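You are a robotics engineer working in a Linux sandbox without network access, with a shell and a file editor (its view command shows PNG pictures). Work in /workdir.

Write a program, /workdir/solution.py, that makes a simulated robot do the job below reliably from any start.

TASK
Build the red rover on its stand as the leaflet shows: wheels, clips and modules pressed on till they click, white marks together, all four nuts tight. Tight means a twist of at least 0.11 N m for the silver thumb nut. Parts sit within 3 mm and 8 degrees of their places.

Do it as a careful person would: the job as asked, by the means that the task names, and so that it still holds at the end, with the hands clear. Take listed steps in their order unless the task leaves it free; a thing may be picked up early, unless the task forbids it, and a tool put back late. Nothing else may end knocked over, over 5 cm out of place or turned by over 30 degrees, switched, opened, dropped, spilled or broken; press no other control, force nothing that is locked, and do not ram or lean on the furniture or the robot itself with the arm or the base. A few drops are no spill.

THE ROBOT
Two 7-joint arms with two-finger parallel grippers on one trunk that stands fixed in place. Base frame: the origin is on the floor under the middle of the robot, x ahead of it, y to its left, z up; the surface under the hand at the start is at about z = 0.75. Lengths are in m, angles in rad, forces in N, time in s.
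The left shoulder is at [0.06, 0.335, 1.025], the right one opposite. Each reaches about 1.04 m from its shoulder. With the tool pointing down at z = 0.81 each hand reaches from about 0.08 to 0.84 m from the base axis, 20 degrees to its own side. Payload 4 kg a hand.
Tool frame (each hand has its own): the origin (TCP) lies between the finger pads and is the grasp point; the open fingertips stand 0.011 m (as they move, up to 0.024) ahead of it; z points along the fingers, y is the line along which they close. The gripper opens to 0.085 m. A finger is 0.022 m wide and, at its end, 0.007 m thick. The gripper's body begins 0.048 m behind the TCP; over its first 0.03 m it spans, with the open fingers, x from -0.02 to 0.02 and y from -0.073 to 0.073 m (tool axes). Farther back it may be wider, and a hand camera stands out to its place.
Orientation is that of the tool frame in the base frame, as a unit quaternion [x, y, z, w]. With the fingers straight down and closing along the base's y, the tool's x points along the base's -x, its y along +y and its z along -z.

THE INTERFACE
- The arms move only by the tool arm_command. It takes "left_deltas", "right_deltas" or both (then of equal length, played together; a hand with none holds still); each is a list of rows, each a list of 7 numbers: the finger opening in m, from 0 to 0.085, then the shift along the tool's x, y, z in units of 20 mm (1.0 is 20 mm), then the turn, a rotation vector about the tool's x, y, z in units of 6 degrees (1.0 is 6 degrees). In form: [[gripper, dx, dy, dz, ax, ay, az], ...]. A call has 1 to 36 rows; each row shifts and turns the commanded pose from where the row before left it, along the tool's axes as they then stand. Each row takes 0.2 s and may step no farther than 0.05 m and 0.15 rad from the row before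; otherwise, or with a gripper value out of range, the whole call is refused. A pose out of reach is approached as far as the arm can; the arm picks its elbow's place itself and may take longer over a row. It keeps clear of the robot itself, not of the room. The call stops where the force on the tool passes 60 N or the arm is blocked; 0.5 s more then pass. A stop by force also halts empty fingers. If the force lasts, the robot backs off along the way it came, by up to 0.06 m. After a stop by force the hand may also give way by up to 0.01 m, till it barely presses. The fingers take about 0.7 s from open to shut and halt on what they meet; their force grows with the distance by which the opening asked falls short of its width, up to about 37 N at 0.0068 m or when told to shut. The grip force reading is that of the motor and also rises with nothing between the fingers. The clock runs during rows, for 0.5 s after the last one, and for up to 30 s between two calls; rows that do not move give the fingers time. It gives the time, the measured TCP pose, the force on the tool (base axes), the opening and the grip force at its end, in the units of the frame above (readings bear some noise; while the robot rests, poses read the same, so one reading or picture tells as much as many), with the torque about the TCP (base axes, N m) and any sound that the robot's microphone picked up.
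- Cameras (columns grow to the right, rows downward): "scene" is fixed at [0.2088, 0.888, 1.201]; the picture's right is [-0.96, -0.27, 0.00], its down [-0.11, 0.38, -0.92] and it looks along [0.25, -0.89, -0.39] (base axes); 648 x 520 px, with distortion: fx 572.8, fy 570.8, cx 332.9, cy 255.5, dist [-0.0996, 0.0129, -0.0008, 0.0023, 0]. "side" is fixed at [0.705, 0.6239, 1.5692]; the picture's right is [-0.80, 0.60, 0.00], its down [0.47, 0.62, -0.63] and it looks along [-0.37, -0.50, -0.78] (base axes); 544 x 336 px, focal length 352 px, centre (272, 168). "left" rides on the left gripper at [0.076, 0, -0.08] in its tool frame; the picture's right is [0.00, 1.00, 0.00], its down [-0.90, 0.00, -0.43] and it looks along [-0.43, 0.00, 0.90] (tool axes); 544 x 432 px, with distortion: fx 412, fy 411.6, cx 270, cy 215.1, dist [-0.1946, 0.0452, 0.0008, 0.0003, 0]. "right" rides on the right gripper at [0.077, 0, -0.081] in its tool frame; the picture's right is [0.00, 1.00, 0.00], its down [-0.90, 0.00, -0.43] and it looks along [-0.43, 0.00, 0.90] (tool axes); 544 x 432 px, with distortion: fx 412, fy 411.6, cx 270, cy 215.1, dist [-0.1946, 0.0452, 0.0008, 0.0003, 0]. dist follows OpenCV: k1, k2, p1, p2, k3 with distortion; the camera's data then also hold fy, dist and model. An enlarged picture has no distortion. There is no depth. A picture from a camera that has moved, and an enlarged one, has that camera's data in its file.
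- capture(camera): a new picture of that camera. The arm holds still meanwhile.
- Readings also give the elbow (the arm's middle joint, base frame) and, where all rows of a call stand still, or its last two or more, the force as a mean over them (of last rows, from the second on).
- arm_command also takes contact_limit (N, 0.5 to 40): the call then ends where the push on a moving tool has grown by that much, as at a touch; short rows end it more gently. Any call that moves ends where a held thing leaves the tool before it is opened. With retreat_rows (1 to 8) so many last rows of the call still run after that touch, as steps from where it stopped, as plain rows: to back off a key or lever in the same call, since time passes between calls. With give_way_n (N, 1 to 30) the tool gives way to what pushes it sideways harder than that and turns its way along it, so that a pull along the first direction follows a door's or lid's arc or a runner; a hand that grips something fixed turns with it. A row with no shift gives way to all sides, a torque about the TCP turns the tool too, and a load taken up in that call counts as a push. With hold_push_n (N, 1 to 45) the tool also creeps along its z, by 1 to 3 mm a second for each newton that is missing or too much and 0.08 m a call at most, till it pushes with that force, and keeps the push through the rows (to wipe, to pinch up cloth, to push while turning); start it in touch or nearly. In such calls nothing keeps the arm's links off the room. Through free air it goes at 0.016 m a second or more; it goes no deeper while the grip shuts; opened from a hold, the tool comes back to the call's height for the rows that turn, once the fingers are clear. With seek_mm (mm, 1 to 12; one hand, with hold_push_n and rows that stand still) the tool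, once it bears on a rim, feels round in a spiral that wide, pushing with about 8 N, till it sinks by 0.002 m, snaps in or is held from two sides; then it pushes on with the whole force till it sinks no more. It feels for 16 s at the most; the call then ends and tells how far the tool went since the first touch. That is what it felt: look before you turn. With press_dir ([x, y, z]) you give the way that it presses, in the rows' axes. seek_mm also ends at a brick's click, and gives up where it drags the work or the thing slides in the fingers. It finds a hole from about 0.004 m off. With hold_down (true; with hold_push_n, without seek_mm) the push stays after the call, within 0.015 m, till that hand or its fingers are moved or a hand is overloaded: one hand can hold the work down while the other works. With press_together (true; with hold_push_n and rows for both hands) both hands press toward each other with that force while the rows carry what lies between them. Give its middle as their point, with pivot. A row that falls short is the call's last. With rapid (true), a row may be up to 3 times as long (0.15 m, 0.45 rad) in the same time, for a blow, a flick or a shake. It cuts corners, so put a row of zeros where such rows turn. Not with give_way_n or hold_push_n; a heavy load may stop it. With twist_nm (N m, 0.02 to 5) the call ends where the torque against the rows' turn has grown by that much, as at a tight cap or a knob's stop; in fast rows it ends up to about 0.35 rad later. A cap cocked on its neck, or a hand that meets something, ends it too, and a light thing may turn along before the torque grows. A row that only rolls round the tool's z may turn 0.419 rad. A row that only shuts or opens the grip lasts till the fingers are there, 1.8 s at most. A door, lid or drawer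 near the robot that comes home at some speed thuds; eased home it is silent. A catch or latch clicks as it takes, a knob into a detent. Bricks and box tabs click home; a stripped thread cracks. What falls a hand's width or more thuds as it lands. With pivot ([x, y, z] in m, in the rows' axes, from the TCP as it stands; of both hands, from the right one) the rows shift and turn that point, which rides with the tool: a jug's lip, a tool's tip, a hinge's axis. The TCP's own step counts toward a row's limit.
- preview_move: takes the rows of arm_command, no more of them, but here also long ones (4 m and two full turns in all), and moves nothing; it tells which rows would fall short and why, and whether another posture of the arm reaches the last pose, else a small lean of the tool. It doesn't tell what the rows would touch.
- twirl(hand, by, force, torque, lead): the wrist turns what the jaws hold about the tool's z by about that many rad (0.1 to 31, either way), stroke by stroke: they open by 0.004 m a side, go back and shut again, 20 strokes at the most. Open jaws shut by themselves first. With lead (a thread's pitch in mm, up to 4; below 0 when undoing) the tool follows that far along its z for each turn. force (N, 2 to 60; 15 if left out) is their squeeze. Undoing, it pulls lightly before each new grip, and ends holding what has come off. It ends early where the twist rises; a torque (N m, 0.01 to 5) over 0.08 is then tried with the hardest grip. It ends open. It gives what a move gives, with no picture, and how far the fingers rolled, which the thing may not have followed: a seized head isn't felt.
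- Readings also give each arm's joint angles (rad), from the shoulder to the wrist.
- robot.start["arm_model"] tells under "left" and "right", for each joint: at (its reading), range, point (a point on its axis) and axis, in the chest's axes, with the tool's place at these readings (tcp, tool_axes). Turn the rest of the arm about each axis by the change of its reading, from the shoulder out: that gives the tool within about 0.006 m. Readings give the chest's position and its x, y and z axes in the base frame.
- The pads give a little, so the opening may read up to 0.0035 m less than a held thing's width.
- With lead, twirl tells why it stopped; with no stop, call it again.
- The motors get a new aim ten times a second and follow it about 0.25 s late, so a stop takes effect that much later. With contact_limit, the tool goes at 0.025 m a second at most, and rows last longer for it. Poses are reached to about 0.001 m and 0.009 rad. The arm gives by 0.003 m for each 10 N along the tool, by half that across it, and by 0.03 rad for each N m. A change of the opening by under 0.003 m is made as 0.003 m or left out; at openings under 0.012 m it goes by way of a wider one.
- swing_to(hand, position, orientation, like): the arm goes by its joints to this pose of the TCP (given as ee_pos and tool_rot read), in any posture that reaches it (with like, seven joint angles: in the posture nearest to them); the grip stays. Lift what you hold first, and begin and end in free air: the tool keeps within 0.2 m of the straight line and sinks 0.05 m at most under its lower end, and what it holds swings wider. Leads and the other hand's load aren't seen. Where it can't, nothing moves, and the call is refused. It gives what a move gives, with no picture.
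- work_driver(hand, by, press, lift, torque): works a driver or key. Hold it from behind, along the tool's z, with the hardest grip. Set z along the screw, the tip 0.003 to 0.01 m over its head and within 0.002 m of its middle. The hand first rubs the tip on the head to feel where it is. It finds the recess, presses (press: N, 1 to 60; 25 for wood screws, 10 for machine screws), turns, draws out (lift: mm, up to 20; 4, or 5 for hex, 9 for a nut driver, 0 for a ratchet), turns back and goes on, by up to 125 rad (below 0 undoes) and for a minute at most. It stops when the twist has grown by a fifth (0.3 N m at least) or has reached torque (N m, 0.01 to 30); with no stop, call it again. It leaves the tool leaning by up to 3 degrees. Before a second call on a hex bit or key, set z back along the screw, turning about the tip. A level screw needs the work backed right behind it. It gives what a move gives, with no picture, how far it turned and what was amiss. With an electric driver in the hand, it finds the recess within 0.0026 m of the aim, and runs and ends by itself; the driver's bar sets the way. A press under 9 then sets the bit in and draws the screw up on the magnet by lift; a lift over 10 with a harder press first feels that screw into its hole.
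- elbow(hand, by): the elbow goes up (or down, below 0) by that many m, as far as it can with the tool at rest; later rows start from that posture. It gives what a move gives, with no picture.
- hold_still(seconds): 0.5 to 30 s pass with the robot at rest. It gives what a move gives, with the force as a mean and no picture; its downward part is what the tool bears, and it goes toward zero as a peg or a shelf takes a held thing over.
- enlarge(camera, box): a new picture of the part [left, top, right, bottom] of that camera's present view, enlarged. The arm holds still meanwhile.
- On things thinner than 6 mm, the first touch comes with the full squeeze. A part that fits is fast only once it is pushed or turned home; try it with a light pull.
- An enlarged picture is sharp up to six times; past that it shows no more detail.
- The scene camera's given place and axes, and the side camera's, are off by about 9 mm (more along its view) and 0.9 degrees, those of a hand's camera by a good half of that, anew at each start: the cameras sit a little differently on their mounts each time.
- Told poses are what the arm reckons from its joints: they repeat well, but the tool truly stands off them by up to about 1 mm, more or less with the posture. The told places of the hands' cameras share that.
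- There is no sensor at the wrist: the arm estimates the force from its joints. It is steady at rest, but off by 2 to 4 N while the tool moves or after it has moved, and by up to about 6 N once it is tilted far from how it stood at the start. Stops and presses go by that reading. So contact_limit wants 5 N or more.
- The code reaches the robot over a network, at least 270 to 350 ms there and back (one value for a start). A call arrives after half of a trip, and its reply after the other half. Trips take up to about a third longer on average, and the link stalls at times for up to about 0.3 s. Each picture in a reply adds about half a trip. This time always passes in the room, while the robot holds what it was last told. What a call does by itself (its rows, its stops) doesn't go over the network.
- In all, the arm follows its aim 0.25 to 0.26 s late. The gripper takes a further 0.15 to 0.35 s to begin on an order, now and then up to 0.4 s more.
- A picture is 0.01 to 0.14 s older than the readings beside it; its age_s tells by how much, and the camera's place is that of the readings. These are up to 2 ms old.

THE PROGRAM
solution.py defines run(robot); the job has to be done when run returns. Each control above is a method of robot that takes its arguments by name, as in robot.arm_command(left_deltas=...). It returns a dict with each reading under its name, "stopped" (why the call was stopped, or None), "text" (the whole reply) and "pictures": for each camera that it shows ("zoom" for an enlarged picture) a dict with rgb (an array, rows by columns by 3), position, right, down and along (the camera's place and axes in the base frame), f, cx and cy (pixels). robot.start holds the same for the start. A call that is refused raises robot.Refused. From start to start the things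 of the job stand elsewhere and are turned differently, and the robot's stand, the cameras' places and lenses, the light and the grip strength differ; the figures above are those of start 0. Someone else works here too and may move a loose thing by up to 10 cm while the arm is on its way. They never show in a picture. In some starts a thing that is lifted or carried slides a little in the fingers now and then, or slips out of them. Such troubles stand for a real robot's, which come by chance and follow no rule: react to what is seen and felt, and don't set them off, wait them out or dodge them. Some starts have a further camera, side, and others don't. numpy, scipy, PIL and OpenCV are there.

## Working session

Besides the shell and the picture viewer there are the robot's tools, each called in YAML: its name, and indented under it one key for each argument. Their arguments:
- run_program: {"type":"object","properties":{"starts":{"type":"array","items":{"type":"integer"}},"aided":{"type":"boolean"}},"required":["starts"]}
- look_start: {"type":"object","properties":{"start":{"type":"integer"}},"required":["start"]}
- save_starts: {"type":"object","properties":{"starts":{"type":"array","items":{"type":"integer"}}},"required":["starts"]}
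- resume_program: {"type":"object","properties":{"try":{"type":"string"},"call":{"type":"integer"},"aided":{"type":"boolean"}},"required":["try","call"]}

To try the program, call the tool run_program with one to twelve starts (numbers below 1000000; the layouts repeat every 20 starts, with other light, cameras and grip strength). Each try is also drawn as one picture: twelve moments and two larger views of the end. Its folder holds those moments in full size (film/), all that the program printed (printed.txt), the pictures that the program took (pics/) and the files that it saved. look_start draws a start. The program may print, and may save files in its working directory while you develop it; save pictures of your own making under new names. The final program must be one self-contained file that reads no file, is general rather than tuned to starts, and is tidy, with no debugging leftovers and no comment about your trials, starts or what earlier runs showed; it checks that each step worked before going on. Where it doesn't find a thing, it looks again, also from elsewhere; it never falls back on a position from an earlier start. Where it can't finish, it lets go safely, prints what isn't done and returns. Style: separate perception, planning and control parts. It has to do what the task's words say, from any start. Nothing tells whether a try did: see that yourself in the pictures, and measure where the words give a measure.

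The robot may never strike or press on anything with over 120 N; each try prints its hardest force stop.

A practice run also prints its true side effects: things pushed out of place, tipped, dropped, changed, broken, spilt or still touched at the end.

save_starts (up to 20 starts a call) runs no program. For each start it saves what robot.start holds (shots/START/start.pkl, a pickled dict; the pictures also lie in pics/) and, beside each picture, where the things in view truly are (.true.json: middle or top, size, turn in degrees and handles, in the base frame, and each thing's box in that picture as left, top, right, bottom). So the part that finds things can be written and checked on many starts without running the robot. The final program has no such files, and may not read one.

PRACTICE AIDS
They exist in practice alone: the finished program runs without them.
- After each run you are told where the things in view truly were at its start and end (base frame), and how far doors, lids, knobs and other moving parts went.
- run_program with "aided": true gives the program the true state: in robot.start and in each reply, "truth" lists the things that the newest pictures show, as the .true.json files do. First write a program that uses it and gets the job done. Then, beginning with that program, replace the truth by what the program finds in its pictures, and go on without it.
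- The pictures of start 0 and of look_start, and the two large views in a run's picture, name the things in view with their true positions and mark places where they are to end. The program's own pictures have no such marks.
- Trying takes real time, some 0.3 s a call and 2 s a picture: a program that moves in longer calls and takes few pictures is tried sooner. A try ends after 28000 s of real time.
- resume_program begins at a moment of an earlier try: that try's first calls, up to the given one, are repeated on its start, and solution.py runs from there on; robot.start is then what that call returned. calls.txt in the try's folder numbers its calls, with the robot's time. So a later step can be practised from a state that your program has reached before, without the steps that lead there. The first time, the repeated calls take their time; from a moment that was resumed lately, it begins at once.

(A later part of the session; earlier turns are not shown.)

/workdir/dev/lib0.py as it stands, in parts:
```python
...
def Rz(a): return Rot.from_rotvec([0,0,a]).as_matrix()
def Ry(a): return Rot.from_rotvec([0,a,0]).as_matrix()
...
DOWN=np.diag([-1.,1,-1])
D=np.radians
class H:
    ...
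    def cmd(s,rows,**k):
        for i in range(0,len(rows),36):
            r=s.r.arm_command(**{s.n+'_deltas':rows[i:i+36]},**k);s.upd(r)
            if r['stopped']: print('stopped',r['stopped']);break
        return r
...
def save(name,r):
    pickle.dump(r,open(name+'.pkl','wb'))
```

View /workdir/view/a.png

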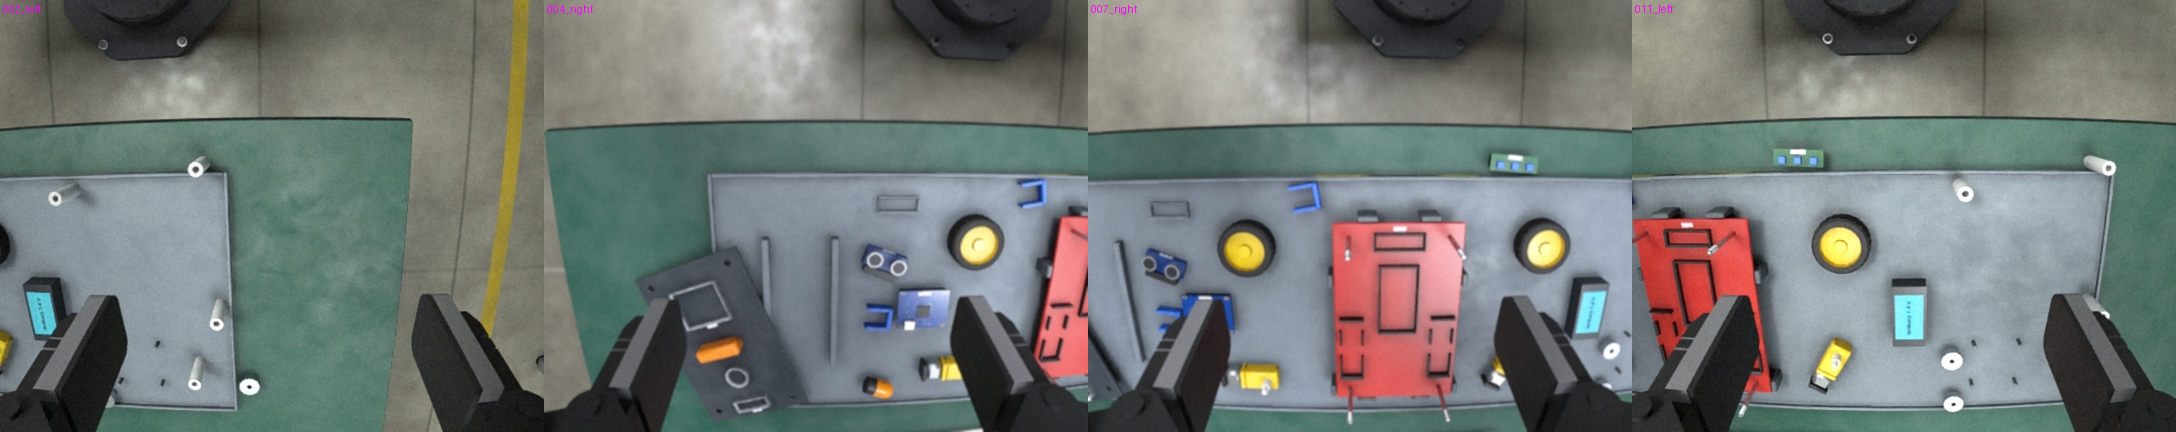

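```bash
cd /workdir; cat >> dev/lib0.py <<'E'
CAM=np.array([0.0765,0,-0.0805]);ALONG=np.array([-0.43,0,0.903]);ALONG/=np.linalg.norm(ALONG)
def toolR(yaw,tilt): return Rz(D(yaw))@Ry(D(-tilt))@DOWN
def goyaw(h,p,yaw,tilt):
    y0,t0=getattr(h,'yt',(0,0));p0=h.p.copy();p=np.array(p,float)
    n=int(max(1,np.ceil(np.linalg.norm(p-p0)/0.04),np.ceil(np.hypot(yaw-y0,tilt-t0)/7.0)))
    rows=[];pc,Rc=h.p.copy(),h.R.copy()
    for i in range(1,n+1):
        s=i/n;pn=p0+(p-p0)*s;Rn=toolR(y0+(yaw-y0)*s,t0+(tilt-t0)*s)
        rows.append([float(x) for x in [h.g,*(Rc.T@(pn-pc)/0.02),*(Rot.from_matrix(Rc.T@Rn).as_rotvec()/D(6))]]);pc,Rc=pn,Rn
    rows+= [[h.g,0,0,0,0,0,0]]*2
    r=h.cmd(rows);h.yt=(yaw,tilt)
    e=np.linalg.norm(h.p-p)
    if e>0.004: print('short',h.n,p,yaw,tilt,e)
    return r
LOG=[]
def view(h,P,yaw,theta,d,size,tag):
    R=toolR(yaw,theta-25.5);c=np.array(P)-d*(R@ALONG)
    goyaw(h,c-R@CAM,yaw,theta-25.5)
    c=h.p+h.R@CAM;v=h.R.T@(np.array(P)-c);z=v@ALONG
    u=270+412*v[1]/z;w=215+412*(v@np.array([-0.903,0,-0.43]))/z
    if size is None: r=h.r.capture(camera=h.n);pic=r['pictures'][h.n]
    else:
        k=412*size/z/2
        r=h.r.enlarge(camera=h.n,box=[int(max(0,u-k)),int(max(0,w-k*.8)),int(min(543,u+k)),int(min(431,w+k*.8))]);pic=r['pictures']['zoom']
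    LOG.append(dict(tag=tag,hand=h.n,p=h.p.copy(),R=h.R.copy(),q=h.last[h.n+'_joint angles'],pic=pic))
E
cat dev/lib0.py > solution.py; cat >> solution.py <<'E'
def run(robot):
    R=H(robot,'right');L=H(robot,'left')
    print(robot.preview_move(right_deltas=[[0.085,0,0,0,0,0,-20]]))
    print(robot.preview_move(right_deltas=[[0.085,-25,0,0,0,0,0]])['text'])
    print(robot.preview_move(right_deltas=[[0.085,1,0,0,0,0,0]])['text'])
    C=np.array([0.465,-0.03,0.785])
    parts={'motor':([0.545,-0.195,0.77],0.1),'wheel':([0.365,-0.148,0.766],0.1),'clip':([0.391,-0.269,0.761],0.06),
      'ctl':([0.495,-0.215,0.76],0.13),'beacon':([0.545,-0.265,0.77],0.09),'sonar':([0.365,-0.25,0.77],0.1),'deck':([0.421,-0.413,0.777],0.27)}
    goyaw(L,[0.3,0.5,1.1],0,0)
    for yaw,th in [(0,0),(0,30),(0,60),(-90,55),(-90,10),(-180,15),(-270,25),(-270,55)]:
        view(R,C,yaw,th,0.3,None,'chassis')
        for dx in (-0.055,0.055): view(R,C+[dx,0,0],yaw,th,0.3,0.17,'chassis')
        if (yaw,th) in [(0,0),(0,60),(-90,55),(-270,55)]:
            for k,(P,s) in parts.items(): view(R,P,yaw,th,0.3,s,k)
    goyaw(R,[0.3,-0.45,1.1],-270,0)
    parts={'motor':([0.546,0.126,0.77],0.1),'battery':([0.465,0.185,0.766],0.1),'line':([0.36,0.21,0.76],0.1),'spacer':([0.489,0.246,0.776],0.07),'nut':([0.521,0.361,0.762],0.065)}
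    for yaw,th in [(0,0),(0,65),(-90,60),(-180,15),(-270,55)]:
        view(L,C,yaw,min(th,40),0.3,None,'chassis')
        if yaw!=-180:
            for k,(P,s) in parts.items(): view(L,P,yaw,th,0.3,s,k)
    save('log',LOG)
E
```

```text
(no output)
```

run_program:
  starts: [1]

```text
start 1: the program crashed; ended at 155 s after 124 calls; force stops 0; side effects: none; picture: runs/005_start1/film.png
truly, at the start (base frame, m): gear motor middle [0.545, -0.195, 0.775], turned -17.0 degrees; gear motor middle [0.546, 0.126, 0.775], turned 2.0 degrees; rover battery middle [0.465, 0.185, 0.766], turned 180.0 degrees; deck spacer middle [0.394, 0.252, 0.776], turned -180.0 degrees; deck spacer middle [0.377, 0.3, 0.776], turned -19.0 degrees; deck spacer middle [0.347, 0.363, 0.776], turned -79.0 degrees; deck spacer middle [0.489, 0.246, 0.776], turned -144.0 degrees; rover deck middle [0.421, -0.413, 0.777], turned -77.0 degrees; drive wheel middle [0.365, -0.148, 0.766], turned 174.0 degrees; drive wheel middle [0.423, 0.103, 0.766], turned 17.0 degrees; motor clip middle [0.391, -0.269, 0.761], turned 14.0 degrees; motor clip middle [0.566, 0.2, 0.761], turned 25.0 degrees; silver thumb nut middle [0.521, 0.361, 0.762], turned -43.0 degrees; silver thumb nut middle [0.577, 0.351, 0.762], turned -173.0 degrees; silver thumb nut middle [0.64, 0.271, 0.757], turned 47.0 degrees; silver thumb nut middle [0.405, 0.423, 0.757], turned 90.0 degrees
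truly, at the end (base frame, m): gear motor middle [0.545, -0.195, 0.775], turned -17.0 degrees; gear motor middle [0.546, 0.126, 0.775], turned 2.0 degrees; rover battery middle [0.465, 0.185, 0.766], turned 180.0 degrees; deck spacer middle [0.394, 0.252, 0.776], turned -180.0 degrees; deck spacer middle [0.377, 0.3, 0.776], turned -19.0 degrees; deck spacer middle [0.347, 0.363, 0.776], turned -79.0 degrees; deck spacer middle [0.489, 0.246, 0.776], turned -144.0 degrees; rover deck middle [0.421, -0.413, 0.777], turned -77.0 degrees; drive wheel middle [0.365, -0.148, 0.766], turned 174.0 degrees; drive wheel middle [0.423, 0.103, 0.766], turned 17.0 degrees; motor clip middle [0.391, -0.269, 0.761], turned 14.0 degrees; motor clip middle [0.566, 0.2, 0.761], turned 25.0 degrees; silver thumb nut middle [0.521, 0.361, 0.762], turned -43.0 degrees; silver thumb nut middle [0.577, 0.351, 0.762], turned -173.0 degrees; silver thumb nut middle [0.64, 0.271, 0.757], turned 47.0 degrees; silver thumb nut middle [0.405, 0.423, 0.757], turned 90.0 degrees
{'stopped': None, 'text': 'right hand would fall short: row 1 (row 1: joint 6, 7 at its end (1 is at the shoulder); short by 0.001 m and 0.698 rad; another posture of the arm reaches the last pose)', 'right hand would fall short': 'row 1 (row 1: joint 6, 7 at its end (1 is at the shoulder); short by 0.001 m and 0.698 rad; another posture of the arm reaches the last pose)', 'pictures': {}}
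right hand would fall short: row 1 (row 1: joint 4, 6 at its end (1 is at the shoulder); short by 0.267 m and 0.0 rad; no clear posture reaches the last pose from here)
every row is in reach
short right [ 0.55458356 -0.03        0.97940772] 0 -25.5 0.013212002725423774
short right [ 0.21392975 -0.148       0.8931541 ] 0 34.5 0.1610525969476204
short right [ 0.23992975 -0.269       0.8881541 ] 0 34.5 0.1518362664840769
short right [ 0.34392975 -0.215       0.8871541 ] 0 34.5 0.036292565015205815
short right [ 0.39392975 -0.265       0.8971541 ] 0 34.5 0.07032802762090955
short right [ 0.21392975 -0.25        0.8971541 ] 0 34.5 0.16528853696988285
short right [ 0.26992975 -0.413       0.9041541 ] 0 34.5 0.23618353121185556
short right [0.465      0.10941317 0.92483688] -90 29.5 0.009258015001571158
short right [0.52       0.10941317 0.92483688] -90 29.5 0.07260266053685537
short left [ 0.49958356 -0.03        0.97940772] 0 -25.5 0.10064838391132126
short left [0.58058356 0.126      0.96440772] 0 -25.5 0.12973343441733684
short left [ 0.36652966 -0.03        0.95615484] 0 14.5 0.04973698811610269
Traceback (most recent call last):
  File "solution.py", line 79, in run
    for k,(P,s) in parts.items(): view(L,P,yaw,th,0.3,s,k)
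                                  ~~~~^^^^^^^^^^^^^^^^^^^^
  File "solution.py", line 52, in view
    goyaw(h,c-R@CAM,yaw,theta-25.5)
    ~~~~~^^^^^^^^^^^^^^^^^^^^^^^^^^
  File "solution.py", line 45, in goyaw
    r=h.cmd(rows);h.yt=(yaw,tilt)
  File "solution.py", line 25, in cmd
    r=s.r.arm_command(**{s.n+'_deltas':rows[i:i+36]},**k);s.upd(r)
Refused: row 1 steps farther than a row can; nothing moved
```

```bash
cd /workdir; d=$(ls -d runs/*|tail -1); cat $d/printed.txt | cut -c1-900; cat > dev/logm.py <<'E'
import sys,pickle,numpy as np
from PIL import Image,ImageDraw
L=pickle.load(open(sys.argv[1]+'/log.pkl','rb'));cols=int(sys.argv[2]);sc=float(sys.argv[3])
idx=[]
for t in sys.argv[4:]:
    idx+= [int(t)] if t.isdigit() else [i for i,e in enumerate(L) if e['tag']==t]
w,h=int(544*sc),int(436*sc)
M=Image.new('RGB',(w*cols,h*((len(idx)+cols-1)//cols)))
for k,i in enumerate(idx):
    im=Image.fromarray(L[i]['pic']['rgb']);im=im.resize((int(im.width*sc),int(im.height*sc)),Image.LANCZOS)
    M.paste(im,((k%cols)*w,(k//cols)*h));ImageDraw.Draw(M).text(((k%cols)*w+3,(k//cols)*h+3),str(i),fill=(255,0,255))
M.save('/workdir/view/a.png')
E
python3 dev/logm.py $d 4 1 motor clip wheel
```

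```text
{'stopped': None, 'text': 'right hand would fall short: row 1 (row 1: joint 6, 7 at its end (1 is at the shoulder); short by 0.001 m and 0.698 rad; another posture of the arm reaches the last pose)', 'right hand would fall short': 'row 1 (row 1: joint 6, 7 at its end (1 is at the shoulder); short by 0.001 m and 0.698 rad; another posture of the arm reaches the last pose)', 'pictures': {}}
right hand would fall short: row 1 (row 1: joint 4, 6 at its end (1 is at the shoulder); short by 0.267 m and 0.0 rad; no clear posture reaches the last pose from here)
every row is in reach
short right [ 0.55458356 -0.03        0.97940772] 0 -25.5 0.013212002725423774
short right [ 0.21392975 -0.148       0.8931541 ] 0 34.5 0.1610525969476204
short right [ 0.23992975 -0.269       0.8881541 ] 0 34.5 0.1518362664840769
short right [ 0.34392975 -0.215       0.8871541 ] 0 34.5 0.036292565015205815
short right [ 0.39392975 -0.265       0.8971541 ] 0 34.5 0.07032802762090955
short right [ 0.21392975 -0.25        0.8971541 ] 0 34.5 0.16528853696988285
short right [ 0.26992975 -0.413       0.9041541 ] 0 34.5 0.23618353121185556
short right [0.465      0.10941317 0.92483688] -90 29.5 0.009258015001571158
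short right [0.52       0.10941317 0.92483688] -90 29.5 0.07260266053685537
short left [ 0.49958356 -0.03        0.97940772] 0 -25.5 0.10064838391132126
short left [0.58058356 0.126      0.96440772] 0 -25.5 0.12973343441733684
short left [ 0.36652966 -0.03        0.95615484] 0 14.5 0.04973698811610269
Traceback (most recent call last):
  File "solution.py", line 79, in run
    for k,(P,s) in parts.items(): view(L,P,yaw,th,0.3,s,k)
                                  ~~~~^^^^^^^^^^^^^^^^^^^^
  File "solution.py", line 52, in view
    goyaw(h,c-R@CAM,yaw,theta-25.5)
    ~~~~~^^^^^^^^^^^^^^^^^^^^^^^^^^
  File "solution.py", line 45, in goyaw
    r=h.cmd(rows);h.yt=(yaw,tilt)
  File "solution.py", line 25, in cmd
    r=s.r.arm_command(**{s.n+'_deltas':rows[i:i+36]},**k);s.upd(r)
Refused: row 1 steps farther than a row can; nothing movedTraceback (most recent call last):
  File "/workdir/dev/logm.py", line 3, in <module>
    L=pickle.load(open(sys.argv[1]+'/log.pkl','rb'));cols=int(sys.argv[2]);sc=float(sys.argv[3])
                  ~~~~^^^^^^^^^^^^^^^^^^^^^^^^^^^^^
FileNotFoundError: [Errno 2] No such file or directory: 'runs/005_start1/log.pkl'
```

View /workdir/view/a.png

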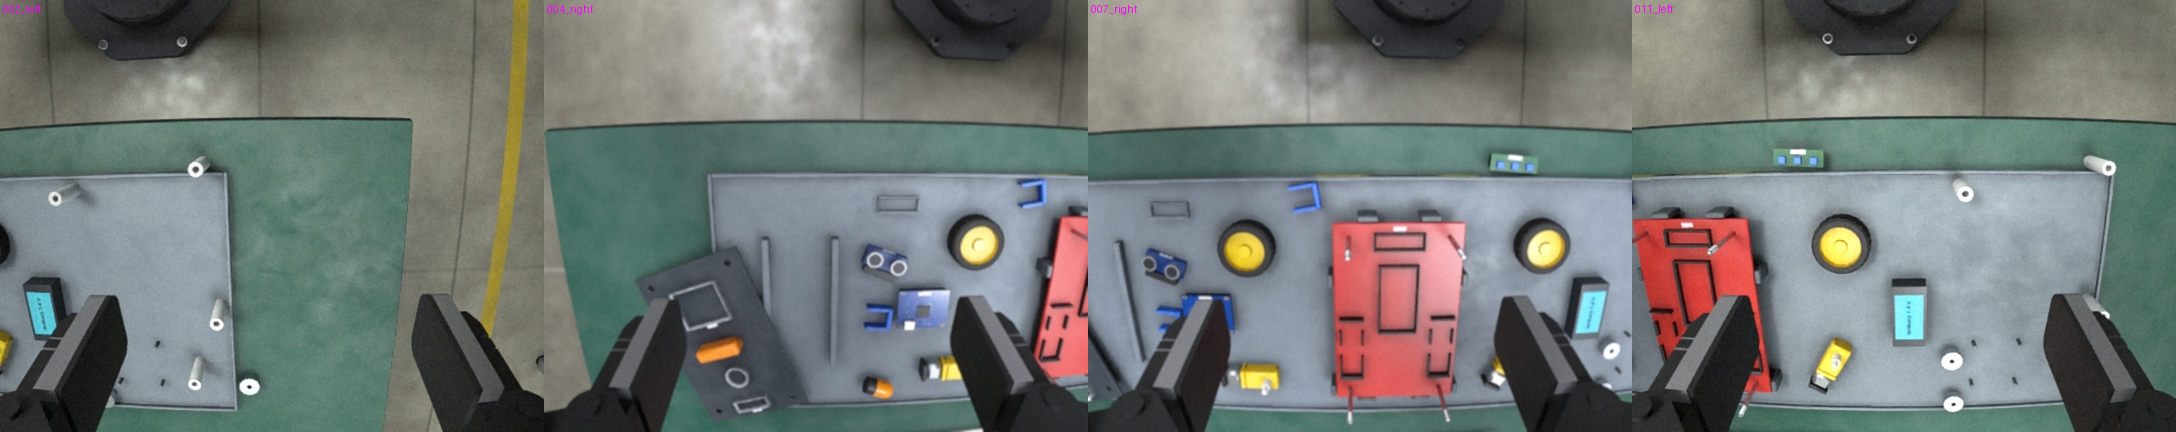

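```bash
cd /workdir; d=runs/005_start1; python3 - <<'E'
import glob,json,pickle,numpy as np
from PIL import Image
fs=[f for f in sorted(glob.glob('/workdir/runs/005_start1/pics/*.png')) if '/000_' not in f]
tags=[]
for yaw,th in [(0,0),(0,30),(0,60),(-90,55),(-90,10),(-180,15),(-270,25),(-270,55)]:
    tags+=[('right','chassis')]*3
    if (yaw,th) in [(0,0),(0,60),(-90,55),(-270,55)]: tags+=[('right',k) for k in 'motor wheel clip ctl beacon sonar deck'.split()]
for i in range(3): tags+=[('left',k) for k in 'chassis motor battery line spacer nut'.split()]
L=[]
for f,t in zip(fs,tags):
    p=json.load(open(f[:-4]+'.json'));p={k:(np.array(v) if isinstance(v,list) else v) for k,v in p.items()};p['rgb']=np.array(Image.open(f).convert('RGB'))
    L.append(dict(hand=t[0],tag=t[1],pic=p))
print(len(fs),len(L));pickle.dump(L,open('/workdir/runs/005_start1/log.pkl','wb'))
E
python3 dev/logm.py $d 4 1 motor clip wheel
```

```text
59 59
```

View /workdir/view/a.png

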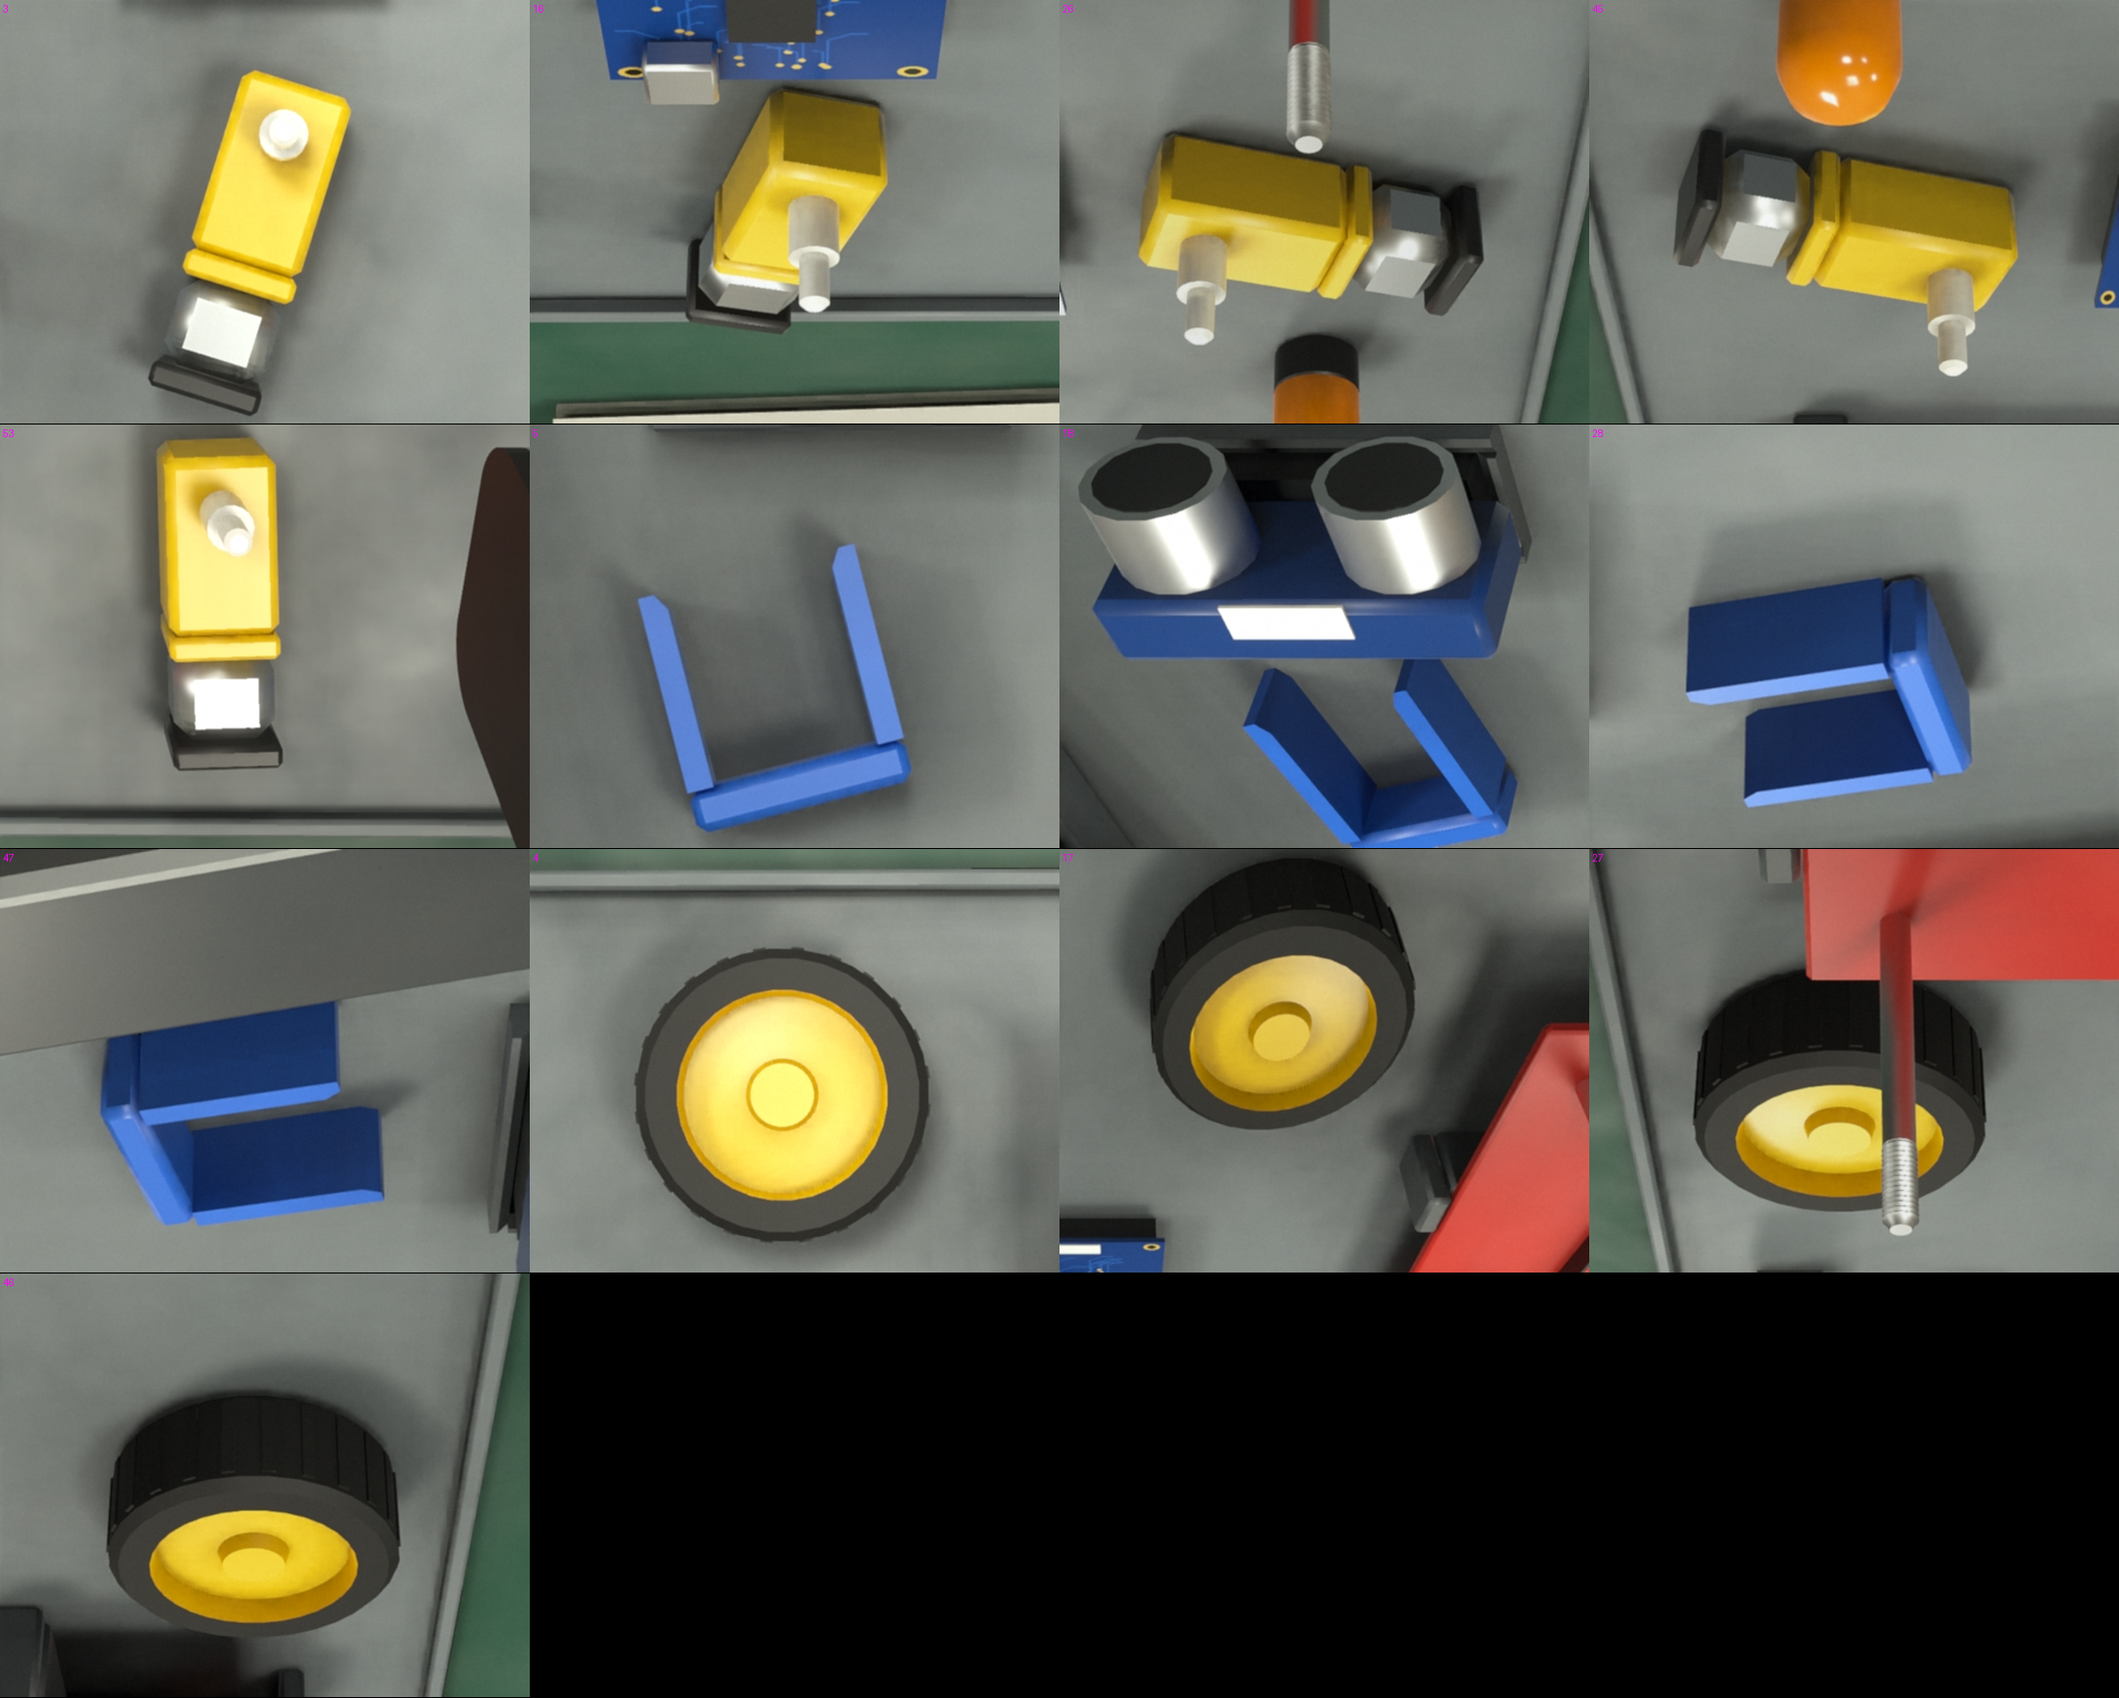

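```bash
cd /workdir; d=runs/005_start1; python3 dev/logm.py $d 4 1 1 2 14 15 24 25 43 44 37 38 11 12; cp view/a.png view/b.png;  python3 dev/logm.py $d 4 1 ctl beacon sonar deck battery line spacer nut
```

```text
(no output)
```

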